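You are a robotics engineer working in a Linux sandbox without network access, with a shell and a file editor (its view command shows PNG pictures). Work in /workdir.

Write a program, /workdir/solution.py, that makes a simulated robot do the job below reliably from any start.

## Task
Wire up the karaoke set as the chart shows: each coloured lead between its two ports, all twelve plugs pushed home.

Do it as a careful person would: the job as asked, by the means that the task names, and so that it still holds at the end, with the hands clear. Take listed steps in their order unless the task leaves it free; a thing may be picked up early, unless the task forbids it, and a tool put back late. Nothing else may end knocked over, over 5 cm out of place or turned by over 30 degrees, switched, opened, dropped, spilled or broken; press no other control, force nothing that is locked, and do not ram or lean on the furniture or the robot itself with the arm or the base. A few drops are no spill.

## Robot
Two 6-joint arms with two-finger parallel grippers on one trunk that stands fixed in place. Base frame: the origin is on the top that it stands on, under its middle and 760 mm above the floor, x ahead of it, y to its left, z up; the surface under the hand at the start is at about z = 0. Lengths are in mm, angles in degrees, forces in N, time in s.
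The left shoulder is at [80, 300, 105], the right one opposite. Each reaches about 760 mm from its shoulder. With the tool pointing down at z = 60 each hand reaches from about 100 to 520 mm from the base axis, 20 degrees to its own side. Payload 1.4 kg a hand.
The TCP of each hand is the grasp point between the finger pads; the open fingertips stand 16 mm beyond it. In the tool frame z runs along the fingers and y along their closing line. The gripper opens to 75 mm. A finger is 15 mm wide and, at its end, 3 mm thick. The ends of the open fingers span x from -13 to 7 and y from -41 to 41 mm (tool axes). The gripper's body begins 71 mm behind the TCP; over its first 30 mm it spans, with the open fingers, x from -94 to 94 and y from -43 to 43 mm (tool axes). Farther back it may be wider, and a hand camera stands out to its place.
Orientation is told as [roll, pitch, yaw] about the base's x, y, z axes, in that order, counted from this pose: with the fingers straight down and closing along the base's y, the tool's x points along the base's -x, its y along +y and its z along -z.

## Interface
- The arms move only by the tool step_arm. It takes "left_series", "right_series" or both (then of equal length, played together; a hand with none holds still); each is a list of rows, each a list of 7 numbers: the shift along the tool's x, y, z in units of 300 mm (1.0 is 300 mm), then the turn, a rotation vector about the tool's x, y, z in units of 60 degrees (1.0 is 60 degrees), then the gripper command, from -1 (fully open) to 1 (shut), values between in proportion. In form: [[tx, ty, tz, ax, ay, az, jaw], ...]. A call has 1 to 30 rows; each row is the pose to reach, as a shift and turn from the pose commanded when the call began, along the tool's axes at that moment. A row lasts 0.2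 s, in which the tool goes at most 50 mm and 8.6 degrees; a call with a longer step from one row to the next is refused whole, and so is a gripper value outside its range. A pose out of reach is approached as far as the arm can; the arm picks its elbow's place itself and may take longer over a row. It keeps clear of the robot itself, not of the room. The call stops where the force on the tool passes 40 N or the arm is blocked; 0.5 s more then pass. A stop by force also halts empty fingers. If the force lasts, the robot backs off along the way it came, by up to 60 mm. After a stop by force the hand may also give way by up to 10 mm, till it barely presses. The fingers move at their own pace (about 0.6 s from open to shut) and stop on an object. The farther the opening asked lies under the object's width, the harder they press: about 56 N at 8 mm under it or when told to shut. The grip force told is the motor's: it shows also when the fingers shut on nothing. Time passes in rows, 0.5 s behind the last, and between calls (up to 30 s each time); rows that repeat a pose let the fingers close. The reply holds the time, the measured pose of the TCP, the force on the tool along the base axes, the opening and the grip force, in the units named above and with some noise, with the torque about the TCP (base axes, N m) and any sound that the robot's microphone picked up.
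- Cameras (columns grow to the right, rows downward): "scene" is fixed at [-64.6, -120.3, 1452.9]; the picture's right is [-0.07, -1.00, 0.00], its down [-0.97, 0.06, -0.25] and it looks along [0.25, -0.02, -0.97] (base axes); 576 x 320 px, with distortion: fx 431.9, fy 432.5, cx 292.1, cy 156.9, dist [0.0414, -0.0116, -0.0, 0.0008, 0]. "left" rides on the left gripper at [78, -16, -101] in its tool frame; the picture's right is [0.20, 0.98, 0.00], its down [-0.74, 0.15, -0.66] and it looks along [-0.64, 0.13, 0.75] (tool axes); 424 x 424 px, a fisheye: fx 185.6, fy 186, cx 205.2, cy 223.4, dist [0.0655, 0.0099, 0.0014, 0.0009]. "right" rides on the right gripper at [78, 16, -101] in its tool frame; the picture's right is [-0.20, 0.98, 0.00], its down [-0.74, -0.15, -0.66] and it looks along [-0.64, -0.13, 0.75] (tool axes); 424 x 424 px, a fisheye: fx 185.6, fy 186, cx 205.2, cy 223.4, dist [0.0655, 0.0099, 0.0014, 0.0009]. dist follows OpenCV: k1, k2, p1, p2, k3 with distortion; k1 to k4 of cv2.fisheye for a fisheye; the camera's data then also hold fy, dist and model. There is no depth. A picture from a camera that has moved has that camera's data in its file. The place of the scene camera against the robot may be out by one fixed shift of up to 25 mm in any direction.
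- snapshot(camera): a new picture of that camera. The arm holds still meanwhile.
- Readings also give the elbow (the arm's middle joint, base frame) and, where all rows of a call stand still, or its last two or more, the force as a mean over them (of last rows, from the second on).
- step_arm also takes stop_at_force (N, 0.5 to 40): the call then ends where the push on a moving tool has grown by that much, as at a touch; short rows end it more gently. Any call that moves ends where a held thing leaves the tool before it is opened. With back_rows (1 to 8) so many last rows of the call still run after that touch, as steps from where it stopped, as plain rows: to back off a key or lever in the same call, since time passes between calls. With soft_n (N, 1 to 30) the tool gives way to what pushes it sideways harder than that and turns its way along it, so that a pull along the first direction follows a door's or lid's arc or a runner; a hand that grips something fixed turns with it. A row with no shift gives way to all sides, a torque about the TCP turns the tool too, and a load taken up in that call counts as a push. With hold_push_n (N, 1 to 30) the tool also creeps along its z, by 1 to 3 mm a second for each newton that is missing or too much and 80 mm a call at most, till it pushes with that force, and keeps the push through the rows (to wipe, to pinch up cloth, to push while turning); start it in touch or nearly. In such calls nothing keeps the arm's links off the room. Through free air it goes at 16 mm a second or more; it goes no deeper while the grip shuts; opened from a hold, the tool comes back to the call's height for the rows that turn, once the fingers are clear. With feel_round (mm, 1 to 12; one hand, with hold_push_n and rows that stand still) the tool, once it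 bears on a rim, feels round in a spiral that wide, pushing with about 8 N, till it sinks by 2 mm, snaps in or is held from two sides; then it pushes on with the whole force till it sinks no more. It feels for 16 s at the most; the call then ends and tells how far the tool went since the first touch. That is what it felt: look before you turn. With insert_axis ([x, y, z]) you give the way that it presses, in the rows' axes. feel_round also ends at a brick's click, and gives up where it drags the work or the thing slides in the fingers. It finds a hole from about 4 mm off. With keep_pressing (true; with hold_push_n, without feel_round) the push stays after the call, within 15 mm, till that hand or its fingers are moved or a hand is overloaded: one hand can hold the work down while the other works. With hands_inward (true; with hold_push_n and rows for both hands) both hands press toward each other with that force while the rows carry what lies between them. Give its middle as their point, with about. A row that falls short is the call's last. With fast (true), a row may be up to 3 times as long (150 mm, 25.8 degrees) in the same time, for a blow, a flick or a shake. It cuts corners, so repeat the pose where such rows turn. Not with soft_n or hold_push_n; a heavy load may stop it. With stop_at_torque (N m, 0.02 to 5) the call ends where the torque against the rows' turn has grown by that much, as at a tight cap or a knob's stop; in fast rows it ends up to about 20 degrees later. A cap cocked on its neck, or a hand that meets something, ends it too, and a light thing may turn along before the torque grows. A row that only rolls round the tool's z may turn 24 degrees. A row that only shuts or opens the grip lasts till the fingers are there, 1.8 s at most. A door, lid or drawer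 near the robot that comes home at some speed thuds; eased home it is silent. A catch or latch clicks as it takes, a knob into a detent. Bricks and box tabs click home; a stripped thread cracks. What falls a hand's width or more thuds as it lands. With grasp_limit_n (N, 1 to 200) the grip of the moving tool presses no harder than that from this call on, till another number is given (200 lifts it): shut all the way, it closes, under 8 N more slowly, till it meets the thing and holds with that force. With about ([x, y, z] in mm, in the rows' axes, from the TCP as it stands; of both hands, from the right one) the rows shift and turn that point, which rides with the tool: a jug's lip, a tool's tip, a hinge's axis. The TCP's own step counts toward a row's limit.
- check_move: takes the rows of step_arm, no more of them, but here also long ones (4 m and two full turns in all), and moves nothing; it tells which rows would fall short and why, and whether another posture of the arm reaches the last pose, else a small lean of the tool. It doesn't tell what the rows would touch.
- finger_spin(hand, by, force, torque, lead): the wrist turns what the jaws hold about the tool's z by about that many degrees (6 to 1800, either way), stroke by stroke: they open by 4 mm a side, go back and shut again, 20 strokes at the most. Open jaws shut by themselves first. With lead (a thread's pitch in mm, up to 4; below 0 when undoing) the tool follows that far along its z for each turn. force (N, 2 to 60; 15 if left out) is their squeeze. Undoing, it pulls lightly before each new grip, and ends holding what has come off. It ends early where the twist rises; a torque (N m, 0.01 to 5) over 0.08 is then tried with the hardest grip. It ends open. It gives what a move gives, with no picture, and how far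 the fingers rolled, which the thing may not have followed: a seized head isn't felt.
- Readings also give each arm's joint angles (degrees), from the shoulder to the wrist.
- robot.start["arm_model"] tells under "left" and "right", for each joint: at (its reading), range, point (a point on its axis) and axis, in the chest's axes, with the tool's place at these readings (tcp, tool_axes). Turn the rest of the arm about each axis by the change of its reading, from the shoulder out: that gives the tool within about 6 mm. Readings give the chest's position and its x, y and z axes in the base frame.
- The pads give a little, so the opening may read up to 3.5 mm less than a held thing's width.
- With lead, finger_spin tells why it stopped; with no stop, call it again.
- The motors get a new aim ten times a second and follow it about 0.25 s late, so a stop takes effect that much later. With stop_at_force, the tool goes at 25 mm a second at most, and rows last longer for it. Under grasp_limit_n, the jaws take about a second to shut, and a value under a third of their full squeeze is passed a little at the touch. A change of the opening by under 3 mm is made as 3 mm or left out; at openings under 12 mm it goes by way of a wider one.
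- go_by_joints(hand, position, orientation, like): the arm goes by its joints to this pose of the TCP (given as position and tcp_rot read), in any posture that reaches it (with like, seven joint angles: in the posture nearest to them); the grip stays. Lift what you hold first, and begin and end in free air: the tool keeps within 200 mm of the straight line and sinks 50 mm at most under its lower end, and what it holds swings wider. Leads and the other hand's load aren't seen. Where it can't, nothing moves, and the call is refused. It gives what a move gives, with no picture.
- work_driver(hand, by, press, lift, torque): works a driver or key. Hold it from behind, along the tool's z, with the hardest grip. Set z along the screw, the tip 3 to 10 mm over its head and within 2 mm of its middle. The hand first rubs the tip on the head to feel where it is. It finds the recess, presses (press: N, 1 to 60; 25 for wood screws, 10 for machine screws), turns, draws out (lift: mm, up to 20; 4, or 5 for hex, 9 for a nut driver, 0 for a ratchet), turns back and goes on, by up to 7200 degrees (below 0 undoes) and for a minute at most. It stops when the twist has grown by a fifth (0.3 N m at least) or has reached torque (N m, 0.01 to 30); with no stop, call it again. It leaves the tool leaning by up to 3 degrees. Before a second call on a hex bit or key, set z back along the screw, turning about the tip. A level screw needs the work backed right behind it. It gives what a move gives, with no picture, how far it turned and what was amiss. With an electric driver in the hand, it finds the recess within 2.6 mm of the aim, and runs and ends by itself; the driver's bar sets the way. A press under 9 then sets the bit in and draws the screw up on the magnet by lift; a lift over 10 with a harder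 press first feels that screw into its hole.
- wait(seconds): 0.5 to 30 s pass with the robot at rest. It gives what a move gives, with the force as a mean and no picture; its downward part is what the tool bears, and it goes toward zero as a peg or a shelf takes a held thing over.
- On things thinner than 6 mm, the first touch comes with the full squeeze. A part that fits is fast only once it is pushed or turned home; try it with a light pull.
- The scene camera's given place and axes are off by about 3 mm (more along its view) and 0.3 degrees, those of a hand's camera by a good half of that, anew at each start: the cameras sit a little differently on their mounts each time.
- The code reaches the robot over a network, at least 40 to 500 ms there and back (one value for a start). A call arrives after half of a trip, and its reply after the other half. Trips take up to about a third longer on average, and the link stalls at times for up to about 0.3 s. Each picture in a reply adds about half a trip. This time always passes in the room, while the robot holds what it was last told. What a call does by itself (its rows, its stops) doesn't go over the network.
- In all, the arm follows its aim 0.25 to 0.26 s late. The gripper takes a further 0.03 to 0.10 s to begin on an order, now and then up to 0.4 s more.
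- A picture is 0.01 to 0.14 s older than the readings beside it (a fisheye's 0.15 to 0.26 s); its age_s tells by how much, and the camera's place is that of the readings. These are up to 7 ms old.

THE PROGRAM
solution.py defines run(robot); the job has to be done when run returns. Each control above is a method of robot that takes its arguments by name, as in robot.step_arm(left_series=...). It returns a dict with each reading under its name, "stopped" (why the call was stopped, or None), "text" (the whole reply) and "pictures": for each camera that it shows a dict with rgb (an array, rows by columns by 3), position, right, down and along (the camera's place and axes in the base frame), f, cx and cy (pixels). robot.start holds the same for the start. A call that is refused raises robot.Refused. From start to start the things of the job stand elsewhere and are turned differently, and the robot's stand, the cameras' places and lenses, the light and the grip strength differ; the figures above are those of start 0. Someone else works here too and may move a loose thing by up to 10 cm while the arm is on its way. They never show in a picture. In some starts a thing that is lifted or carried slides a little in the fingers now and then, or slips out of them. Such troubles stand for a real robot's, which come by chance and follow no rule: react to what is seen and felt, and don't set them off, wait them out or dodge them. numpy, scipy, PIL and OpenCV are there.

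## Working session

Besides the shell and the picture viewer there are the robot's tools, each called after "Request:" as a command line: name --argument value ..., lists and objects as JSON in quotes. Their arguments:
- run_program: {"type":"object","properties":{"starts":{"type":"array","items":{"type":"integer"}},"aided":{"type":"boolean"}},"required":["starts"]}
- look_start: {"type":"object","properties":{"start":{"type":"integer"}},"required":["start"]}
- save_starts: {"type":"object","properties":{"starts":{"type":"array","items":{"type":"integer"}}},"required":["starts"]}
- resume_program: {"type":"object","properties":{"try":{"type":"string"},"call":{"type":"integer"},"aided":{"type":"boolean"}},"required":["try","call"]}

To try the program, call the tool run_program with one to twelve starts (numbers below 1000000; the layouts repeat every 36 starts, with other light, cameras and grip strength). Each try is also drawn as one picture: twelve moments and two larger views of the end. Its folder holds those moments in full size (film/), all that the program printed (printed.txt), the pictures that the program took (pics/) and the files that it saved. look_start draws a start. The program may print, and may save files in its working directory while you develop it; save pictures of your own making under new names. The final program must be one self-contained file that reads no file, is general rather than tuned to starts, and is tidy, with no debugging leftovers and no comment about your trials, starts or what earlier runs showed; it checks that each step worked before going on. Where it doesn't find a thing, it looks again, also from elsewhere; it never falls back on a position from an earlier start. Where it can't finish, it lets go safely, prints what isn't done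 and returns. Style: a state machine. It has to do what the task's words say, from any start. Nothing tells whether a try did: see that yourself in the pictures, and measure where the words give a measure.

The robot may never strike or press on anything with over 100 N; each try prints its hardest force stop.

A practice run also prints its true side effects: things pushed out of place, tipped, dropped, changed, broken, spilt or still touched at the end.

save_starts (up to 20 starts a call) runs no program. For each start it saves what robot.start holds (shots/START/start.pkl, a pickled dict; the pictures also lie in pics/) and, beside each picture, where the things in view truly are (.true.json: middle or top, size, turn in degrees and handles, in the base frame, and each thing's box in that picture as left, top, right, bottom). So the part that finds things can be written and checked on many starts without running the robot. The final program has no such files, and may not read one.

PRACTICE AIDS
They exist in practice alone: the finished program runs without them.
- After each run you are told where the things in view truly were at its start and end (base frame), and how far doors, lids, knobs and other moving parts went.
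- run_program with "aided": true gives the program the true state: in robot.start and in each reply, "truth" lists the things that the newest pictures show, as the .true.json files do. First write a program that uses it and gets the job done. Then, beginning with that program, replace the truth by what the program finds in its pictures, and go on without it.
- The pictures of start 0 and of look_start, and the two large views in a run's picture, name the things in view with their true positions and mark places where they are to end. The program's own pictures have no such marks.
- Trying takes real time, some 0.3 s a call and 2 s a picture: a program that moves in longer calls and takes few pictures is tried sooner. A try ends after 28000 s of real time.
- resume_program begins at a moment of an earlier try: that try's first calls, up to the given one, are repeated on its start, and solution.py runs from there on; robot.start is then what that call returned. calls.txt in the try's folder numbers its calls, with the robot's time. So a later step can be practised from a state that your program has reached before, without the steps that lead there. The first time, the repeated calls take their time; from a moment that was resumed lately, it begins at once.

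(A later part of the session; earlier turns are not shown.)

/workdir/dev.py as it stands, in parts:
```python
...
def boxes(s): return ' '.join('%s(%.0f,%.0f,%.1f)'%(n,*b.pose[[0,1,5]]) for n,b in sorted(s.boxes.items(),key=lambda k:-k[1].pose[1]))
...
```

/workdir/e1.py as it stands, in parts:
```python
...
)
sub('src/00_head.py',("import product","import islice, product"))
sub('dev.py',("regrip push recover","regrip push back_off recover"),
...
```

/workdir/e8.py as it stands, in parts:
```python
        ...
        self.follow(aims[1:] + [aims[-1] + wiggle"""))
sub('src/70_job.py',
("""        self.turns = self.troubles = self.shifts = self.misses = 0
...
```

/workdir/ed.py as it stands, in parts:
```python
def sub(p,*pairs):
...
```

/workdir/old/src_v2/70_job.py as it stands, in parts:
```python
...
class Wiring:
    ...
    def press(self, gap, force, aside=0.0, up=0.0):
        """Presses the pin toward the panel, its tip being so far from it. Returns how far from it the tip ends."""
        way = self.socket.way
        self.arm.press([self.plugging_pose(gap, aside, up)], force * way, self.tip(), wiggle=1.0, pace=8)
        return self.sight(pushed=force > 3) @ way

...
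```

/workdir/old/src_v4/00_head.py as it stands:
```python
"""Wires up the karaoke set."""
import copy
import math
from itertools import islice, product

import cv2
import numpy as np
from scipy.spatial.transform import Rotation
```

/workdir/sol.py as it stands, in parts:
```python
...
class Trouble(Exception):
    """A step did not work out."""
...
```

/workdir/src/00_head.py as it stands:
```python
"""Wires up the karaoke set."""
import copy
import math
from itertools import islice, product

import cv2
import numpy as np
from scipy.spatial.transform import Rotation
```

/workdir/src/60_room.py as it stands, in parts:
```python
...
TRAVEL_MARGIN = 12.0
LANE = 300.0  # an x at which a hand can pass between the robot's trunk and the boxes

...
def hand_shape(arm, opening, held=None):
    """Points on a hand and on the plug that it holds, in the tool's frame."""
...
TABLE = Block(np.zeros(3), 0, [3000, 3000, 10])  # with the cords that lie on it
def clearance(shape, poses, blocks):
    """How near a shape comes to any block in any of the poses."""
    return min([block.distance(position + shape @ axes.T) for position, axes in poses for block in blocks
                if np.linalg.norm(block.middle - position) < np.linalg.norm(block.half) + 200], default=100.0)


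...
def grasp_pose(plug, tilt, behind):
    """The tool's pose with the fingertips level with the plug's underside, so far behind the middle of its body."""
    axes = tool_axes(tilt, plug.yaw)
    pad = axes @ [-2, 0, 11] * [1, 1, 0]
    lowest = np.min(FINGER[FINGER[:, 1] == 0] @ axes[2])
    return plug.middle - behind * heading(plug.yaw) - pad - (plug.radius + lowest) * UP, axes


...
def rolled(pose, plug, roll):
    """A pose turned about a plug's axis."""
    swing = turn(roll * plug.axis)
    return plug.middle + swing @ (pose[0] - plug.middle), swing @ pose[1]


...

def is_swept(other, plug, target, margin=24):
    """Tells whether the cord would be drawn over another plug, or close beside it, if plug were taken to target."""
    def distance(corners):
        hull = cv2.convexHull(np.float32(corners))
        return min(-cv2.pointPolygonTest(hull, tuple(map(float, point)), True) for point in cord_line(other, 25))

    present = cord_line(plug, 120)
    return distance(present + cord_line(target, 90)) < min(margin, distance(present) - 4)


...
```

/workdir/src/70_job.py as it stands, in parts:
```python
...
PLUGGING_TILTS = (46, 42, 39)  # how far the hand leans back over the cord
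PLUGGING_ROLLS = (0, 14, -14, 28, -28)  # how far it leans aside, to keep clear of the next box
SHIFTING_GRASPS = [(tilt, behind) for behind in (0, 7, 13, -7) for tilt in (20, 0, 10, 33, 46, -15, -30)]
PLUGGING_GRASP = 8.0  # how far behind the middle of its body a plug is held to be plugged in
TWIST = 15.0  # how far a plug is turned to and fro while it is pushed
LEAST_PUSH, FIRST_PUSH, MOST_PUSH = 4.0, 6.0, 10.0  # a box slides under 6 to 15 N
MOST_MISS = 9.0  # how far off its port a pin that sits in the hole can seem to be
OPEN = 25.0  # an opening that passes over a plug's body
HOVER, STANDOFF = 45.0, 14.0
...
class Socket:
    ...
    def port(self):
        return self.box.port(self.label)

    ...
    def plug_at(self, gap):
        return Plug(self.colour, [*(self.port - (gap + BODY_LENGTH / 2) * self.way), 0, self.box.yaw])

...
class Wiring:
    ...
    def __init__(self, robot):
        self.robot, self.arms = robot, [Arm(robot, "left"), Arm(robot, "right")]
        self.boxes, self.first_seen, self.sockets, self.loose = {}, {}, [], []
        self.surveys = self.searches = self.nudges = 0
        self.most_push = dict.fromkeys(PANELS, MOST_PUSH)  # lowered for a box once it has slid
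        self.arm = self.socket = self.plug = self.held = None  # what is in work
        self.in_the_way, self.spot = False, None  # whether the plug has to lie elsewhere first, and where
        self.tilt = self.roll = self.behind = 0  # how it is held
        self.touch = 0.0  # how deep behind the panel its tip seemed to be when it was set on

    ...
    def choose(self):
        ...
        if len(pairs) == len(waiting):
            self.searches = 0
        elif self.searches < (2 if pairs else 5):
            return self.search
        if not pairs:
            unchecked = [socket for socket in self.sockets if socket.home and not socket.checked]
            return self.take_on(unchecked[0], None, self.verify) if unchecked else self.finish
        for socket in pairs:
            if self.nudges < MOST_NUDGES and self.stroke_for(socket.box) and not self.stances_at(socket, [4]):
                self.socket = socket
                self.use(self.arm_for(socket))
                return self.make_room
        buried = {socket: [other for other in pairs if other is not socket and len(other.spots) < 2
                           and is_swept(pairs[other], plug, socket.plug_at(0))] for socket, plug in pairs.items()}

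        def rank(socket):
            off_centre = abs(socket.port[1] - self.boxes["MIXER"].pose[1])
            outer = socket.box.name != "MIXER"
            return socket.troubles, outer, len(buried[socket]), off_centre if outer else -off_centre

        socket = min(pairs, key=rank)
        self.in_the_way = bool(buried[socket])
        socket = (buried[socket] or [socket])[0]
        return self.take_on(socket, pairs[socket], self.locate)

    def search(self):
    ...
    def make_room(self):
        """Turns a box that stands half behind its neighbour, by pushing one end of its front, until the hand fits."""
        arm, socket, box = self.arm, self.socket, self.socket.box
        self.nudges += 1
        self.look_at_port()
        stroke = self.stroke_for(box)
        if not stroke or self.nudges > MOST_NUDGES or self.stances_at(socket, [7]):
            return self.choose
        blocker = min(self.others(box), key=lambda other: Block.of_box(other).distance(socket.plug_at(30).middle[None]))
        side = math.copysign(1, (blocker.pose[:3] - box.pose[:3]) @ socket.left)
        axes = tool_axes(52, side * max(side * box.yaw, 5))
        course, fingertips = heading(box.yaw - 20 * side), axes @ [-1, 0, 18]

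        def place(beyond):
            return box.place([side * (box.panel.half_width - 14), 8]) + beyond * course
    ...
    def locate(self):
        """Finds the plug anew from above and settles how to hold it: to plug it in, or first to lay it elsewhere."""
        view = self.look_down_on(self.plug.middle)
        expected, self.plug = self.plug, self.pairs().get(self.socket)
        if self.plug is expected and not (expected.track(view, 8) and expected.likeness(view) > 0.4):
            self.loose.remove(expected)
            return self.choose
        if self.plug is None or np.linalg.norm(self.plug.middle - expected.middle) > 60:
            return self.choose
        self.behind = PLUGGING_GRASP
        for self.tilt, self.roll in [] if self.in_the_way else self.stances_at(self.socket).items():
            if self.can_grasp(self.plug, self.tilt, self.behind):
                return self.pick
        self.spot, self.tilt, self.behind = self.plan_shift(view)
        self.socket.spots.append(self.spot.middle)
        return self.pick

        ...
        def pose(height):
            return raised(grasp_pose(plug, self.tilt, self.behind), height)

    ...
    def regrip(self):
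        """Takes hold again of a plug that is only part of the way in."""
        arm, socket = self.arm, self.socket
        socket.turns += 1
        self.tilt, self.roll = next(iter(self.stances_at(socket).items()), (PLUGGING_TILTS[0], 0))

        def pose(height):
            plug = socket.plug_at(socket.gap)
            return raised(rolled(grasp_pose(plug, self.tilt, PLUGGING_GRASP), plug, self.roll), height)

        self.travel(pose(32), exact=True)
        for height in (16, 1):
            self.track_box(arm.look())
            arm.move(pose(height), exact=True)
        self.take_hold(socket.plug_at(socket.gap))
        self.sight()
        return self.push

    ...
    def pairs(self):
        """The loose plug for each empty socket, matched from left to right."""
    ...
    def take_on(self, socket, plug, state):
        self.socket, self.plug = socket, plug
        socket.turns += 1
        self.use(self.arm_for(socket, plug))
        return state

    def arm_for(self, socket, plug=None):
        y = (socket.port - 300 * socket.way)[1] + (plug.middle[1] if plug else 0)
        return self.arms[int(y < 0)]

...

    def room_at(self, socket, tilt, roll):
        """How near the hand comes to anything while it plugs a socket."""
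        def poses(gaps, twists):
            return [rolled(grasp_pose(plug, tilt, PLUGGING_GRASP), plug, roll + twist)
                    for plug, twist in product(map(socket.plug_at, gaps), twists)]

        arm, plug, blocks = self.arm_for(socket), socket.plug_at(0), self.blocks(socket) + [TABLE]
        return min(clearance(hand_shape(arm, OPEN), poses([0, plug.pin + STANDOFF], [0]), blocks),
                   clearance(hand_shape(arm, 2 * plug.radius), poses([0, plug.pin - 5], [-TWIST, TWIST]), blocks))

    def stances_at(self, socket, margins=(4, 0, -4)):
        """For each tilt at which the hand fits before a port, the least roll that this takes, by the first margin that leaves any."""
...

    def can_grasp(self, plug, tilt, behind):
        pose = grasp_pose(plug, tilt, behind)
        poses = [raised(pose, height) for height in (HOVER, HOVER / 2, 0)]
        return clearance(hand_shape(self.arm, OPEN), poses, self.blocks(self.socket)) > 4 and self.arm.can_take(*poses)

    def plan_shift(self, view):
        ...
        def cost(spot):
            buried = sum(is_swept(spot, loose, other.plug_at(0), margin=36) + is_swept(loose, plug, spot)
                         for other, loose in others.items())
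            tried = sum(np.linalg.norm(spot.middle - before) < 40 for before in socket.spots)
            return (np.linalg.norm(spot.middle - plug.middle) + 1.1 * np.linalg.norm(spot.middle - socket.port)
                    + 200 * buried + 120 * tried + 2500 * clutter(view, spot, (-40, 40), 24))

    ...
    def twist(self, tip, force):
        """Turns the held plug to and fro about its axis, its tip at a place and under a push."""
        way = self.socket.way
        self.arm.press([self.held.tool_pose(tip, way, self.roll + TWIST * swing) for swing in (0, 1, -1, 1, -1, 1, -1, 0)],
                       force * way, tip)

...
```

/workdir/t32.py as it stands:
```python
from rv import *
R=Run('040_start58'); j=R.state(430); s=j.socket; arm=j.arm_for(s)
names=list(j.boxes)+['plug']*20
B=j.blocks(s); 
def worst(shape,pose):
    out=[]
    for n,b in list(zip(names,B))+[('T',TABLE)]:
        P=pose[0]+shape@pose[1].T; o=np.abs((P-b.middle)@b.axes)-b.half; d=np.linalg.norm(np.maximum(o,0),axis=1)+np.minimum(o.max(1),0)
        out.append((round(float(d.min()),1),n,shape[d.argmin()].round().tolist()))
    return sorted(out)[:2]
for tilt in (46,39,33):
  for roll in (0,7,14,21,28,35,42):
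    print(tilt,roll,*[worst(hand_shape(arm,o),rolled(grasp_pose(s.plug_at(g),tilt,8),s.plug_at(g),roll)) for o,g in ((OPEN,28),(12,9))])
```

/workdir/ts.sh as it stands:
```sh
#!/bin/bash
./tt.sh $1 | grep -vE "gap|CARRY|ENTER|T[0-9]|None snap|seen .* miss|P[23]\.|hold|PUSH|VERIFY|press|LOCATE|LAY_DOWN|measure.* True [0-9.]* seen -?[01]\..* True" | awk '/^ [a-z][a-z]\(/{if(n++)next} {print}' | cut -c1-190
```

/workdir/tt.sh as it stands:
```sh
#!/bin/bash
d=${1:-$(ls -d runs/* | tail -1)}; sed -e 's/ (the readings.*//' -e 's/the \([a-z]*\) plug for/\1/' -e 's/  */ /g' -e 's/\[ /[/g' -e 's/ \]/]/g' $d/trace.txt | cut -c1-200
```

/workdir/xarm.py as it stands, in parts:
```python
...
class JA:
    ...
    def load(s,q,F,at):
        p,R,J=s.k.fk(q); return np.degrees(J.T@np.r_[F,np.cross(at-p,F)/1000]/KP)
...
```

```bash
cd /workdir && python t32.py; ./ts.sh runs/040_start58 | head -60
```

```text
46 0 [(-2.1, 'MIXER', [-12.0, 43.0, -56.0]), (16.9, 'T', [5.0, 12.0, 18.0])] [(-5.2, 'MIXER', [-12.0, 43.0, -56.0]), (16.9, 'T', [5.0, 6.0, 18.0])]
46 7 [(5.0, 'MIXER', [-12.0, 43.0, -56.0]), (15.0, 'T', [5.0, -16.0, 18.0])] [(0.6, 'MIXER', [-12.0, 43.0, -56.0]), (15.8, 'T', [5.0, -9.0, 18.0])]
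46 14 [(12.4, 'MIXER', [2.0, 43.0, -56.0]), (13.3, 'T', [5.0, -16.0, 18.0])] [(8.1, 'MIXER', [2.0, 43.0, -56.0]), (14.9, 'T', [5.0, -9.0, 18.0])]
46 21 [(11.7, 'T', [5.0, -16.0, 18.0]), (19.3, 'MIXER', [2.0, 43.0, -56.0])] [(14.0, 'T', [5.0, -9.0, 18.0]), (15.0, 'MIXER', [2.0, 43.0, -56.0])]
46 28 [(10.3, 'T', [5.0, -16.0, 18.0]), (22.1, 'MIXER', [4.0, 22.0, -7.0])] [(13.3, 'T', [5.0, -9.0, 18.0]), (22.2, 'MIXER', [2.0, 43.0, -56.0])]
46 35 [(9.1, 'T', [5.0, -16.0, 18.0]), (11.5, 'RIGHT', [-108.0, -35.0, -176.0])] [(11.7, 'RIGHT', [-94.0, -35.0, -189.0]), (12.8, 'T', [5.0, -9.0, 18.0])]
46 42 [(-7.1, 'RIGHT', [-122.0, -35.0, -176.0]), (8.0, 'T', [5.0, -16.0, 18.0])] [(-7.6, 'RIGHT', [-108.0, -35.0, -189.0]), (12.4, 'T', [5.0, -9.0, 18.0])]
39 0 [(-3.7, 'MIXER', [-12.0, 43.0, -56.0]), (16.9, 'T', [5.0, 12.0, 18.0])] [(-5.6, 'MIXER', [2.0, 43.0, -56.0]), (16.9, 'T', [5.0, 6.0, 18.0])]
39 7 [(4.0, 'MIXER', [-12.0, 43.0, -56.0]), (15.0, 'T', [5.0, -16.0, 18.0])] [(1.0, 'MIXER', [2.0, 43.0, -56.0]), (15.8, 'T', [5.0, -9.0, 18.0])]
39 14 [(12.5, 'MIXER', [2.0, 43.0, -56.0]), (13.3, 'T', [5.0, -16.0, 18.0])] [(8.2, 'MIXER', [2.0, 43.0, -56.0]), (14.9, 'T', [5.0, -9.0, 18.0])]
39 21 [(11.7, 'T', [5.0, -16.0, 18.0]), (20.0, 'MIXER', [2.0, 43.0, -56.0])] [(14.0, 'T', [5.0, -9.0, 18.0]), (15.7, 'MIXER', [2.0, 43.0, -56.0])]
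39 28 [(10.3, 'T', [5.0, -16.0, 18.0]), (23.2, 'MIXER', [4.0, 22.0, -7.0])] [(13.3, 'T', [5.0, -9.0, 18.0]), (23.6, 'MIXER', [2.0, 43.0, -56.0])]
39 35 [(9.1, 'T', [5.0, -16.0, 18.0]), (12.5, 'RIGHT', [-80.0, -35.0, -189.0])] [(12.3, 'RIGHT', [-66.0, -35.0, -202.0]), (12.8, 'T', [5.0, -9.0, 18.0])]
39 42 [(-9.1, 'RIGHT', [-94.0, -35.0, -189.0]), (8.0, 'T', [5.0, -16.0, 18.0])] [(-7.8, 'RIGHT', [-80.0, -35.0, -202.0]), (10.3, 'MUSIC', [-94.0, -43.0, -56.0])]
33 0 [(-2.5, 'MIXER', [2.0, 43.0, -56.0]), (16.9, 'T', [5.0, 12.0, 18.0])] [(-3.6, 'MIXER', [2.0, 43.0, -56.0]), (16.9, 'T', [5.0, 6.0, 18.0])]
33 7 [(4.6, 'MIXER', [2.0, 43.0, -56.0]), (15.0, 'T', [5.0, -16.0, 18.0])] [(0.3, 'MIXER', [2.0, 43.0, -56.0]), (15.8, 'T', [5.0, -9.0, 18.0])]
33 14 [(12.3, 'MIXER', [2.0, 43.0, -56.0]), (13.3, 'T', [5.0, -16.0, 18.0])] [(7.9, 'MIXER', [2.0, 43.0, -56.0]), (14.9, 'T', [5.0, -9.0, 18.0])]
33 21 [(11.7, 'T', [5.0, -16.0, 18.0]), (20.5, 'MIXER', [2.0, 43.0, -56.0])] [(14.0, 'T', [5.0, -9.0, 18.0]), (16.4, 'MIXER', [2.0, 43.0, -56.0])]
33 28 [(10.3, 'T', [5.0, -16.0, 18.0]), (23.7, 'MIXER', [4.0, 18.0, 5.0])] [(13.3, 'T', [5.0, -9.0, 18.0]), (19.6, 'MUSIC', [-42.0, -8.0, -26.0])]
33 35 [(9.1, 'T', [5.0, -16.0, 18.0]), (12.7, 'RIGHT', [-66.0, -35.0, -202.0])] [(12.4, 'RIGHT', [-52.0, -35.0, -202.0]), (12.8, 'T', [5.0, -9.0, 18.0])]
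33 42 [(-5.9, 'RIGHT', [-94.0, -35.0, -189.0]), (8.0, 'T', [5.0, -16.0, 18.0])] [(-7.8, 'RIGHT', [-66.0, -35.0, -202.0]), (3.9, 'MUSIC', [-80.0, -43.0, -56.0])]
 0 SURVEY None None
 34 LEFT(442,233,-0.1) MICS(418,80,1.6) MIXER(364,-151,0.4) MUSIC(518,-285,-10.1) RIGHT(478,-527,0.2) 
 bl(284,331,0) ye(235,281,5) gr(329,238,-7) gr(289,-30,-9) ye(271,-67,9) bl(295,-110,1) or(232,-184,2) re(298,-224,-7) pu(286,-265,7) pu(243,-530,6) re(254,-575,-7) or(265,-624,3)
 34 MAKE_ROOM red MUSIC R right
 54 LEFT(442,233,-0.1) MICS(418,80,1.6) MIXER(364,-151,0.4) MUSIC(533,-300,-0.3) RIGHT(478,-527,0.2) 
 54 MAKE_ROOM red MUSIC R right
 58 note MUSIC True [533.3 -300. 29.6 -0.3] [539.2 -306.9 27.2 -0.3 -0.6 1.8]
 58 LEFT(442,233,-0.1) MICS(418,80,1.6) MIXER(364,-151,0.4) MUSIC(539,-307,1.8) RIGHT(478,-527,0.2) 
 58 MAKE_ROOM purple MUSIC L right
 78 LEFT(442,233,-0.1) MICS(418,80,1.6) MIXER(364,-151,0.4) MUSIC(552,-321,9.6) RIGHT(478,-527,0.2) 
 78 MAKE_ROOM purple MUSIC L right
 82 note MUSIC True [552.4 -321.1 29.9 9.6] [558.3 -321. 27.8 0.2 -0.7 13.2]
 82 LEFT(442,233,-0.1) MICS(418,80,1.6) MIXER(364,-151,0.4) MUSIC(558,-321,13.2) RIGHT(478,-527,0.2) 
 86 PICK red MIXER MUSIC R right tilt 46 0 8.0 [297.4 -222.1 4.6 -2.3 -7.1] spot None
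 122 note MIXER True [367.8 -151.5 32.2 0.] [364.4 -151.6 28.3 -0.2 0.7 0.2]
 134 PICK purple MIXER MUSIC L right tilt 33 0 0 [284. -263.9 5.4 -1.1 -2.] spot [325. -299.9]
 152 PICK orange MIXER OUT R right tilt 46 0 8.0 [230.6 -183.7 6.8 -0.9 3.6] spot None
 163 note MIXER True [364.4 -151.6 28.3 0.2] [362.7 -149.2 32.3 0. 1.6 0.6]
 200 PICK purple MIXER MUSIC L right tilt 46 0 8.0 [321.4 -302.5 4.8 -2.3 -8.3] spot None
 238 measure MUSIC L True 0.0 seen -2.1 sharp 0.28 True [364.3 -151.1 -0.1]
 248 PICK blue MIXER OUT L right tilt 20 0 0 [291.5 -108.1 7.1 -0.1 1.9] spot [295. -132.1]
 266 PICK yellow MIXER MIC 1 right tilt 46 0 8.0 [276.6 -68.6 6.7 -1. 17.7] spot None
 277 note MIXER True [364.3 -151.1 28.3 -0.1] [363.3 -145.4 30.7 0.6 2.1 0.3]
 318 PICK green MIXER MIC 2 right tilt 20 0 0 [285.2 -28.3 6.9 -0.4 -9.1] spot [310. 7.7]
 336 PICK blue MIXER OUT L right tilt 46 0 8.0 [294.1 -136.9 6.5 -1.7 -3.8] spot None
 378 PICK green MIXER MIC 2 right tilt 46 0 8.0 [307. 0.6 7.2 -0.1 3.1] spot None
 389 note MIXER True [364. -150.3 28.4 -0.2] [361.8 -145. 29.6 0.4 0.7 0.5]
 420 note MIXER True [365. -149.6 31.8 -0.2] [364.3 -149.9 28.2 0.2 -0.1 0.]
 430 PICK purple MUSIC L right tilt 20 0 0 [253.1 -472.3 5.6 -0.4 -43.] spot [385. -364.3]
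 464 PICK purple MUSIC L right tilt 20 0 0 [382.1 -371.2 5.1 -2.1 36.3] spot [355. -335.2]
 490 PICK purple MUSIC L right tilt 33 0 0 [351.2 -340.7 4.1 -3.3 43.9] spot [325. -304.7]
 514 PICK purple MUSIC L right tilt 20 0 0 [319.2 -311.1 4.6 -1.3 57.5] spot [340. -383.1]
 540 PICK purple MUSIC L right tilt 20 0 0 [335.4 -383.1 4.6 -3.2 19.7] spot [310. -347.1]
 570 PICK purple MUSIC L right tilt 20 0 0 [305. -353.2 4.3 -2.2 37.8] spot [295. -401.2]
 607 PICK purple MUSIC L right tilt 20 0 0 [294.1 -401. 5.4 -0.7 8.] spot [310. -353.]
 637 PICK purple MUSIC L right tilt 20 0 0 [305.9 -356.8 3.9 -4.1 33.] spot [355. -332.8]
 664 PICK purple MUSIC L right tilt 20 0 0 [350.7 -337.9 4.5 -3. 43.6] spot [385. -361.9]
 690 PICK purple MUSIC L right tilt 33 0 0 [383. -365.7 5.8 -0.1 35.4] spot [325. -305.7]
 713 PICK green MICS B left tilt 46 0 8.0 [300.4 142.1 7. -0.1 8.2] spot None
 724 note MICS True [418.3 79.9 30. 1.6] [410.5 77.7 29.7 1. 2.7 6.1]
 757 PICK red MUSIC R right tilt 46 0 8.0 [251.6 -574.1 5.2 -1.2 -18.9] spot None
 760 TROUBLE red MUSIC R is no longer where it was
 760 RECOVER red MUSIC R right
 776 PICK yellow MICS A left tilt 20 0 0 [234.5 275.5 6.5 -2.6 21.] spot [355. 179.5]
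 794 PICK yellow MICS A left tilt 46 0 8.0 [350.1 182. 7.2 -0.9 -29.1] spot None
 805 note MICS True [418.4 80.4 29.1 1.2] [413.1 82. 30.8 -0.2 1.4 3.2]
 845 PICK blue LEFT IN left tilt 20 0 0 [284.2 329.7 7. -0.9 5.7] spot [370. 269.7]
 863 PICK blue LEFT IN left tilt 46 0 8.0 [365.7 268.1 7.2 -0.2 -17.2] spot None
 915 PICK red MUSIC R right tilt 20 0 0 [251.4 -573.8 5.3 -1.1 -18.5] spot [385. -465.8]
 933 PICK orange RIGHT IN right tilt 46 0 8.0 [263.3 -626.7 8.2 0.9 10.9] spot None
 975 note RIGHT True [480.7 -529.6 33.5 4.3] [477.4 -533.1 30.9 -0.7 -0.8 4.2]
 979 PICK red MUSIC R right tilt 46 0 8.0 [383.8 -471. 4.9 -2.6 34.8] spot None
1015 note MUSIC True [561.5 -320.5 31.2 12.9] [558.5 -320.5 27.1 -0.3 -0.2 12.6]
1043 FINISH orange RIGHT IN right
1046 LEFT(442,234,-1.2) MICS(418,79,1.9) MIXER(365,-151,0.0) MUSIC(559,-320,12.6) RIGHT(477,-535,4.1) 
1046 real time 2650
```

```bash
cd /workdir && cat t12.py t22.py; python - <<'E'
import pickle,numpy as np
np.set_printoptions(precision=0,suppress=True,linewidth=200)
B=pickle.load(open('boxes.pkl','rb'))
print(type(B)); 
for k,v in (B.items() if isinstance(B,dict) else enumerate(B)): print(k,{n:np.array(p)[[0,1,-1]] if hasattr(p,'__len__') else p for n,p in v.items()})
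E
```

```text
from rv import *
import time
B=pickle.load(open('boxes.pkl','rb')); R=Run('032'); j=R.state(110)
B[0]={n:b.pose for n,b in j.boxes.items()}
for s,P in sorted(B.items()):
    j.boxes={n:Box(n,P.get(n,B[0][n]),P.get(n,B[0][n])[5]) for n in PANELS}
    j.sockets=[Socket(c,j.boxes[n],l) for c,(m,o,p) in CHART.items() for n,l in (('MIXER',m),(o,p))]
    t=time.time(); out=[]
    for seated in (None,0.):
        for k in j.sockets: k.gap=seated
        out.append([j.stances_at(k) for k in j.sockets])
    print(s,'%.1fs'%(time.time()-t),*['%s %s:%s%s'%(k.box.name,k.label,a,'' if a==b else b) for k,a,b in zip(j.sockets,*out) if a.get(46)!=0 or b.get(46)!=0])
print([(k.label,round(j.room_at(k,46,0),1)) for k in j.sockets])
# tool_pose check
p=Plug('blue',[300,-200,7.5,0,17]); pos,ax=grasp_pose(p,46,8); h=HeldPlug(p,pos,ax); h._swing(-2,1)
for roll in (0,28):
    q,a=h.tool_pose(np.array([400,10,30.]),heading(10),roll); print(h.in_room(h.tip,q,a),(a@HAND_FRAME.T@h.axis-heading(10))*100,q,a[:,1]*100)
    k=Plug('blue',[*(np.array([400,10,30.])-46*heading(10)),0,10]); q,a=rolled(grasp_pose(k,46,8),k,roll); print(q,a[:,1]*100,HeldPlug(k,q,a).pose)
from rv import *
B=pickle.load(open('boxes.pkl','rb')); R=Run('036_start10'); j=R.state(34)
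for a in j.arms: a.robot=Fake()
print(len(B))
for s,P in sorted(B.items()):
    j.boxes={n:Box(n,P[n],P[n][5]) for n in PANELS if n in P}
    j.sockets=[Socket(c,j.boxes[n],l) for c,(m,o,p) in CHART.items() for n,l in (('MIXER',m),(o,p)) if n in P]
    bad=[]
    for k in j.sockets:
        arm=j.arm_for(k); x,y,_=k.port-60*k.way
        if not arm.can_follow((np.array([max(x,285),y,115]),tool_axes(25,k.box.yaw))): bad.append(('look',k.box.name,k.label))
        for tilt in (46,39):
            pl=k.plug_at(0)
            if not arm.can_follow(*[rolled(grasp_pose(pl,tilt,8),pl,r) for r in (0,-15,15)],raised(grasp_pose(pl,tilt,8),40)): bad.append((tilt,k.box.name,k.label))
    print(s,' '.join('%s(%.0f,%.0f,%.0f)'%(n[:3],*b.pose[[0,1,5]]) for n,b in sorted(j.boxes.items(),key=lambda k:-k[1].pose[1])),bad)
<class 'dict'>
1 {'MICS': array([407.,  80.,  -1.]), 'MIXER': array([ 359., -145.,    0.]), 'LEFT': array([442., 235.,  -0.]), 'RIGHT': array([ 454., -533.,   -7.]), 'MUSIC': array([ 498., -326.,    5.])}
10 {'MICS': array([418.,  79.,  -4.]), 'MIXER': array([ 350., -149.,    1.]), 'LEFT': array([440., 234.,  -0.]), 'RIGHT': array([ 447., -523.,   -2.]), 'MUSIC': array([ 486., -300.,   -1.])}
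16 {'MIXER': array([356., 149.,   0.]), 'LEFT': array([434., 533.,  -0.]), 'MICS': array([370., 374.,   3.]), 'RIGHT': array([ 455., -228.,   -7.]), 'MUSIC': array([443., -77.,   5.])}
22 {'MICS': array([413.,  79.,   1.]), 'MIXER': array([ 356., -152.,   -0.]), 'LEFT': array([439., 232.,  -1.]), 'MUSIC': array([ 506., -286.,  -11.])}
26 {'MICS': array([439.,  73.,  -0.]), 'MIXER': array([ 360., -152.,    0.]), 'MUSIC': array([ 506., -327.,   12.])}
27 {'MICS': array([427.,  84.,  -7.]), 'MIXER': array([ 360., -153.,   -1.]), 'LEFT': array([445., 224.,  -1.]), 'RIGHT': array([ 448., -524.,   -1.]), 'MUSIC': array([ 502., -343.,   11.])}
29 {'MICS': array([418.,  78.,   0.]), 'LEFT': array([438., 234.,  -1.]), 'MIXER': array([ 349., -108.,   -1.]), 'MUSIC': array([ 522., -274.,  -12.])}
3 {'MICS': array([408.,  76.,   0.]), 'MIXER': array([ 361., -150.,    0.]), 'LEFT': array([439., 234.,  -0.]), 'RIGHT': array([ 431., -519.,    0.]), 'MUSIC': array([ 504., -321.,    3.])}
30 {'MICS': array([355.,  73.,  -1.]), 'MIXER': array([ 362., -152.,    0.]), 'LEFT': array([440., 233.,  -0.]), 'RIGHT': array([ 445., -533.,   -1.]), 'MUSIC': array([ 536., -299.,    5.])}
7 {'LEFT': array([448., 532.,  -2.]), 'MICS': array([445., 373.,  -1.]), 'MIXER': array([350., 154.,  -1.]), 'RIGHT': array([ 448., -235.,   -4.]), 'MUSIC': array([506., -10.,  13.])}
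```

```bash
cd /workdir && ./ts.sh runs/040_start39 | head -70; ./ts.sh runs/040_start79 | head -50; cat t33.py
```

```text
 0 SURVEY None None
 34 LEFT(438,235,-0.1) MICS(407,77,-0.3) MIXER(359,-149,0.3) MUSIC(502,-322,2.0) RIGHT(443,-527,0.3) 
 bl(213,317,9) ye(281,282,3) gr(239,247,-1) gr(244,-19,0) ye(282,-74,-1) bl(291,-116,9) or(240,-193,-1) re(258,-239,-5) pu(262,-270,-8) pu(232,-537,-6) re(260,-595,-6) or(244,-634,1)
 34 MAKE_ROOM purple MUSIC L right
 54 LEFT(438,235,-0.1) MICS(407,77,-0.3) MIXER(359,-149,0.3) MUSIC(516,-335,11.0) RIGHT(443,-527,0.3) 
 54 MAKE_ROOM purple MUSIC L right
 74 LEFT(438,235,-0.1) MICS(407,77,-0.3) MIXER(359,-149,0.3) MUSIC(532,-346,18.9) RIGHT(443,-527,0.3) 
 74 MAKE_ROOM purple MUSIC L right
 94 LEFT(438,235,-0.1) MICS(407,77,-0.3) MIXER(359,-149,0.3) MUSIC(544,-350,24.0) RIGHT(443,-527,0.3) 
 94 MAKE_ROOM purple MUSIC L right
 98 LEFT(438,235,-0.1) MICS(407,77,-0.3) MIXER(359,-149,0.3) MUSIC(543,-347,23.9) RIGHT(443,-527,0.3) 
 102 PICK yellow MIXER MIC 1 right tilt 46 0 8.0 [280.4 -73.9 7.8 -0.2 -0.2] spot None
 148 PICK blue MIXER OUT L right tilt 46 0 8.0 [290.9 -117.4 7.5 0.1 11.1] spot None
 192 PICK green MIXER MIC 2 right tilt 46 0 8.0 [272.8 -27.4 7.8 0.6 10.6] spot None
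 288 PICK orange MIXER OUT R right tilt 20 0 0 [240. -193.2 7.3 -0.2 0.6] spot [325. -325.2]
 319 PICK red MIXER MUSIC R right tilt 20 0 0 [257.1 -240.8 5.3 -1.1 -5.1] spot [295. -192.8]
 337 PICK red MIXER MUSIC R right tilt 46 0 8.0 [293.2 -196.5 5.6 -0.8 2.3] spot None
 375 PICK purple MIXER MUSIC L right tilt 46 0 8.0 [268.2 -262.3 6.3 0.2 -24.8] spot None
 415 TROUBLE no way to lay orange MIXER OUT R elsewhere
 415 RECOVER orange MIXER OUT R right
 420 PICK purple MUSIC L right tilt 46 0 8.0 [241.1 -474.9 5.9 -0.4 -52.4] spot None
 467 PICK green MICS B left tilt 42 0 8.0 [231.4 165.4 6.3 -2.1 46.3] spot None
 513 PICK red MUSIC R right tilt 46 -14 8.0 [242.7 -544.6 5.6 -0.5 -26.] spot None
 556 PICK yellow MICS A left tilt 42 0 8.0 [279.2 276.5 6.8 -2.2 12.5] spot None
 602 PICK orange RIGHT IN right tilt 46 0 8.0 [241.7 -626.1 6.5 -1.6 -38.1] spot None
 642 note RIGHT True [445.7 -531. 27.8 4.6] [444. -530.8 28.7 -0.1 -0.6 3.]
 792 PICK blue LEFT IN left tilt -15 0 0 [211.5 316.6 7.5 -0.1 -0.5] spot [310. 328.6]
 810 PICK blue LEFT IN left tilt 46 0 8.0 [311.3 328.6 7.3 -0.1 -1.4] spot None
 821 note LEFT True [438.1 234.6 30. -0.1] [432.7 236.8 31.7 0.4 1.8 1.3]
 855 TROUBLE no way to lay orange MIXER OUT R elsewhere
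 855 RECOVER orange MIXER OUT R right
 917 PICK orange MIXER OUT R right tilt -30 0 -7 [303.6 -254.2 8.3 -0. -125.4] spot [310. -410.2]
 925 TROUBLE no clear way for the right hand to [321. -410. 62.]
 925 RECOVER orange MIXER OUT R right
 925 TROUBLE no clear way for the right hand to [321. -410. 62.]
 928 SEARCH orange MIXER OUT R right
 958 LEFT(437,239,-1.7) MICS(408,78,0.2) MIXER(359,-150,-0.0) MUSIC(543,-348,22.9) RIGHT(444,-531,3.0) 
 
 958 SEARCH orange MIXER OUT R left
 975 LEFT(437,239,-1.7) MICS(408,78,0.2) MIXER(359,-150,-0.0) MUSIC(543,-348,22.9) RIGHT(444,-531,3.0) 
 985 PICK orange MIXER OUT R right tilt 0 0 0 [300.3 -254. 13.8 -2.2 -110.2] spot [370. -338.]
1003 PICK orange MIXER OUT R right tilt 46 0 8.0 [341. -317.5 6.5 -2.6 -34.3] spot None
1014 note MIXER True [358.8 -150. 30.2 -0.] [357.3 -162.9 27.6 -0.4 3.4 5.6]
1079 FINISH orange RIGHT IN right
1082 LEFT(437,237,-1.8) MICS(407,76,0.1) MIXER(356,-161,4.5) MUSIC(543,-348,23.5) RIGHT(443,-532,2.5) 
 
1082 real time 3350
 0 SURVEY None None
 34 LEFT(444,532,-1.4) MICS(441,372,-0.4) MIXER(347,153,-1.3) MUSIC(500,-10,12.9) RIGHT(444,-233,-4.0) 
 bl(321,629,-5) gr(368,588,-10) ye(277,583,-3) gr(320,322,-11) ye(283,234,-2) bl(251,195,-5) re(282,75,-1) pu(300,27,-22) pu(224,-237,-27) re(278,-283,-2) or(242,-326,9)
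 34 SEARCH None None
 70 LEFT(444,532,-1.4) MICS(441,372,-0.4) MIXER(347,153,-1.3) MUSIC(500,-10,12.9) RIGHT(444,-233,-4.0) 
 70 SEARCH None left
 73 LEFT(444,532,-1.4) MICS(441,372,-0.4) MIXER(347,153,-1.3) MUSIC(500,-10,12.9) RIGHT(444,-233,-4.0) 
 75 MAKE_ROOM purple MUSIC L right
 95 LEFT(444,532,-1.4) MICS(441,372,-0.4) MIXER(347,153,-1.3) MUSIC(516,-17,22.8) RIGHT(444,-233,-4.0) 
 95 MAKE_ROOM purple MUSIC L right
 115 LEFT(444,532,-1.4) MICS(441,372,-0.4) MIXER(347,153,-1.3) MUSIC(534,-24,30.2) RIGHT(444,-233,-4.0) 
 115 MAKE_ROOM purple MUSIC L right
 135 LEFT(444,532,-1.4) MICS(441,372,-0.4) MIXER(347,153,-1.3) MUSIC(546,-25,34.9) RIGHT(444,-233,-4.0) 
 135 MAKE_ROOM purple MUSIC L right
 139 LEFT(444,532,-1.4) MICS(441,372,-0.4) MIXER(347,153,-1.3) MUSIC(542,-25,34.8) RIGHT(444,-233,-4.0) 
 145 PICK red MIXER MUSIC R left tilt 46 0 8.0 [280. 74.7 5.3 -1.4 -0.6] spot None
 183 PICK purple MIXER MUSIC L left tilt 46 0 8.0 [299.2 28.1 6.2 -0.2 -26.6] spot None
 232 PICK orange MIXER OUT R left tilt 20 0 0 [163.2 111.5 11.3 0. 9.2] spot [295. 3.5]
 250 PICK orange MIXER OUT R left tilt 46 0 8.0 [292.6 2.7 7.6 -0.1 -18.1] spot None
 342 PICK yellow MIXER MIC 1 left tilt 20 0 0 [283.7 235.7 7.2 -0.8 -2.5] spot [310. 367.7]
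 421 PICK blue MIXER OUT L left tilt 20 0 0 [250.4 195.7 7.2 -0.5 -9.] spot [370. 363.7]
 439 PICK green MIXER MIC 2 left tilt 46 0 8.0 [319.5 321.2 6.1 -2.9 -8.9] spot None
 481 measure MUSIC L True 0.0 seen -2.5 sharp 0.27 True [345.6 152.8 -1.2]
 485 PICK blue MIXER OUT L left tilt 46 0 8.0 [365.1 359.6 6.5 -2.6 35.7] spot None
 537 PICK yellow MIXER MIC 1 left tilt 46 0 8.0 [299.7 336.2 5.9 -3.2 30.8] spot None
 548 note MIXER True [344.5 153. 30.4 -1.2] [340.7 152.9 27.5 0.5 2.4 -3.1]
 587 PICK purple MUSIC L right tilt 39 0 8.0 [221.9 -169.4 6.1 0.1 -50.6] spot None
 629 PICK green MICS B left tilt 46 0 8.0 [299.3 438. 6.6 -1.6 -1.3] spot None
 640 note MICS True [440.6 372.4 30. -0.4] [433.9 374.5 29.7 0.8 2.5 2.4]
 679 PICK red MUSIC R right tilt 46 -14 8.0 [277. -275. 5.1 -2.1 -18.6] spot None
 711 note MUSIC True [546.1 -23.4 28. 34.8] [537.1 -22.3 33.3 0.2 -1.2 34.1]
 717 PICK yellow MICS A left tilt 46 0 8.0 [271.1 579. 7.1 -1.4 10.8] spot None
 765 PICK blue LEFT IN left tilt 46 0 8.0 [318.5 631.9 6.3 -2.3 -10.3] spot None
 776 note LEFT True [444. 531.7 30. -1.4] [436.2 535.3 30.1 0.5 1. 0.1]
 832 PICK orange RIGHT IN right tilt 10 0 0 [243.3 -324.3 6.5 -1.9 16.8] spot [340. -276.3]
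 850 PICK orange RIGHT IN right tilt 46 0 8.0 [338.5 -277. 6.6 -2.6 23.1] spot None
 892 note RIGHT True [448.3 -233.4 27.8 -1.1] [446.2 -234.2 29.3 -0.1 -0.5 -2.3]
 910 measure MUSIC L True 0.0 seen -2.1 sharp 0.26 True [343.5 150.9 -0.9]
 916 note MUSIC True [537.1 -22.3 33.3 34.1] [543.4 -24.3 29.3 1.2 -0.6 35.2]
 922 FINISH red MIXER MUSIC R left
 925 LEFT(442,535,-2.1) MICS(441,374,-1.1) MIXER(345,151,-0.9) MUSIC(543,-24,35.2) RIGHT(446,-234,-2.3) 
 
 925 real time 2871
from rv import *
import sys
# orthographic table views of snapshots: t33.py RUN ymid calls...
R=Run(sys.argv[1]); ym=float(sys.argv[2]); ims=[]
for c in map(int,sys.argv[3:]):
    j=R.state(c); v=R.view(c,j); S=1.05
    X,Y=np.meshgrid(np.arange(460,100,-1/S),np.arange(ym+200,ym-200,-1/S),indexing='ij')
    uv=v.project(np.dstack([X,Y,X*0+5])); im=np.uint8(255*np.clip(v.sample(v.rgb,uv)[...,::-1]/230,0,1)**.8).copy()
    for p in j.loose:
        a=np.array([p.middle-16*p.axis,p.tip]); q=np.column_stack([(ym+200-a[:,1])*S,(460-a[:,0])*S]).astype(int); cv2.arrowedLine(im,tuple(map(int,q[0])),tuple(map(int,q[1])),(255,255,255),1,cv2.LINE_AA)
    cv2.putText(im,str(v.call),(4,16),0,.55,(0,255,255),1); ims.append(im)
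cv2.imwrite('v/a.png',mont(ims,3))
```

```bash
cd /workdir && cp -r src old/src_v6 && cat ed.py && python - <<'E'
from ed import sub
sub('src/00_head.py',("from itertools import","from functools import cache\nfrom itertools import"))
sub('src/70_job.py',
("PLUGGING_ROLLS = (0, 14, -14, 28, -28)  # how far it leans aside, to keep clear of the next box\n",
 "PLUGGING_ROLLS = sorted(range(-35, 36, 5), key=abs)  # how far it leans aside, to keep clear of the next box\n"
 "FITS = [(4, 15), (4, 10), (1, 10), (1, 5), (-3, 5), (-8, 5)]  # its clearance, and how far it twists to either side\n"),
("TWIST = 15.0  # how far a plug is turned to and fro while it is pushed\n",""),
("self.in_the_way, self.spot = False, None  # whether the plug has to lie elsewhere first, and where\n        self.tilt = self.roll = self.behind = 0  # how it is held",
 "self.berth, self.spot = 0, None  # how far the plug first has to get out of other cords' way, and where to\n        self.tilt = self.roll = self.swing = self.behind = 0  # how it is held and twisted"),
("not self.stances_at(socket, [4]):","not self.stances_at(socket, FITS[:2]):"),
(("        buried = {socket: [other for other","        return self.take_on(socket, pairs[socket], self.locate)\n"),
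'''        blockers = {socket: self.blockers(socket, pairs) for socket in pairs}

        def rank(socket):
            off_centre = abs(socket.port[1] - self.boxes["MIXER"].pose[1])
            outer = socket.box.name != "MIXER"
            return socket.troubles, outer, bool(blockers[socket]), off_centre if outer else -off_centre

        socket = min(pairs, key=rank)
        self.berth = PLUG_SPACING * len(blockers[socket])
        socket = [socket, *blockers[socket]][-1]
'''),
("self.stances_at(socket, [7]):","self.stances_at(socket, [(7, 10)]):"),
("""        for self.tilt, self.roll in [] if self.in_the_way else self.stances_at(self.socket).items():
""","""        for self.tilt, self.roll, self.swing in [] if self.berth else self.fitting_stances():
"""),
("self.tilt, self.roll = next(iter(self.stances_at(socket).items()), (PLUGGING_TILTS[0], 0))","self.tilt, self.roll, self.swing = self.fitting_stances()[0]"),
(("    def room_at(self, socket, tilt, roll):","    def can_grasp("),
'''    def stances_at(self, socket, fits=FITS):
        """The tilts at which the hand fits before a port, each with the least roll and the twist, by the first fit that leaves any."""
        arm, plug, blocks = self.arm_for(socket), socket.plug_at(0), self.blocks(socket) + [TABLE]

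        @cache
        def room(tilt, roll, opening, gap):
            poses = [rolled(grasp_pose(at, tilt, PLUGGING_GRASP), at, roll) for at in (plug, socket.plug_at(gap))]
            return clearance(hand_shape(arm, opening), poses, blocks)

        stances = {}
        for margin, swing in fits:
            for roll, tilt in product(PLUGGING_ROLLS, PLUGGING_TILTS):
                if tilt not in stances and room(tilt, roll, OPEN, plug.pin + STANDOFF) > margin and all(
                        room(tilt, end, 2 * plug.radius, plug.pin - 5) > margin for end in (roll - swing, roll + swing)):
                    stances[tilt] = tilt, roll, swing
            if stances:
                break
        return list(stances.values())

    def fitting_stances(self):
        stances = self.stances_at(self.socket)
        if not stances:
            raise Trouble(f"the hand has no room to push {self.socket} in")
        return stances

    @staticmethod
    def blockers(socket, pairs):
        """The sockets whose plugs have to give way before a cord can be drawn to a port, the nearest first."""
        plug = pairs[socket]
        others = sorted((other for other in pairs if other is not socket and len(other.spots) < 2),
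                        key=lambda other: np.linalg.norm(pairs[other].middle - plug.middle))
        row = []
        for other in others:
            if is_swept(pairs[other], plug, socket.plug_at(0), CORD_MARGIN + 0.9 * PLUG_SPACING * len(row)):
                row.append(other)
        return row

'''),
("is_swept(spot, loose, other.plug_at(0), margin=36) + is_swept(loose, plug, spot)","is_swept(spot, loose, other.plug_at(0), max(self.berth, PLUG_SPACING)) + 2 * is_swept(loose, plug, spot)"),
("self.roll + TWIST * swing) for swing in (0, 1, -1, 1, -1, 1, -1, 0)],\n                       force * way, tip)","self.roll + self.swing * side) for side in sides], force * way, tip)"),
("        way = self.socket.way\n        self.arm.press([","        way, sides = self.socket.way, [0, *[1, -1] * (45 // self.swing), 0]\n        self.arm.press(["),
)
sub('src/60_room.py',
("LANE = 300.0","CORD_MARGIN, PLUG_SPACING = 24.0, 38.0  # how far from a cord, and from the next plug, a plug is easy to take\nLANE = 300.0"),
("def is_swept(other, plug, target, margin=24):","def is_swept(other, plug, target, margin=CORD_MARGIN):"))
E
grep -n "def choose" -A32 src/70_job.py | tail -16; grep -n "def can_grasp" src/70_job.py
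```

```text
def sub(p,*pairs):
    s=open(p).read()
    for a,b in pairs:
        if isinstance(a,tuple):
            assert s.count(a[0])==1,(p,a[0],s.count(a[0]))
            i=s.index(a[0]); k=s.index(a[1],i+1); s=s[:i]+b+s[k:]
        else:
            assert s.count(a)==1,(p,a,s.count(a)); s=s.replace(a,b)
    open(p,'w').write(s)
145-                self.socket = socket
146-                self.use(self.arm_for(socket))
147-                return self.make_room
148-        blockers = {socket: self.blockers(socket, pairs) for socket in pairs}
149-
150-        def rank(socket):
151-            off_centre = abs(socket.port[1] - self.boxes["MIXER"].pose[1])
152-            outer = socket.box.name != "MIXER"
153-            return socket.troubles, outer, bool(blockers[socket]), off_centre if outer else -off_centre
154-
155-        socket = min(pairs, key=rank)
156-        self.berth = PLUG_SPACING * len(blockers[socket])
157-        socket = [socket, *blockers[socket]][-1]
158-        return self.take_on(socket, pairs[socket], self.locate)
159-
160-    def search(self):
500:    def can_grasp(self, plug, tilt, behind):
```

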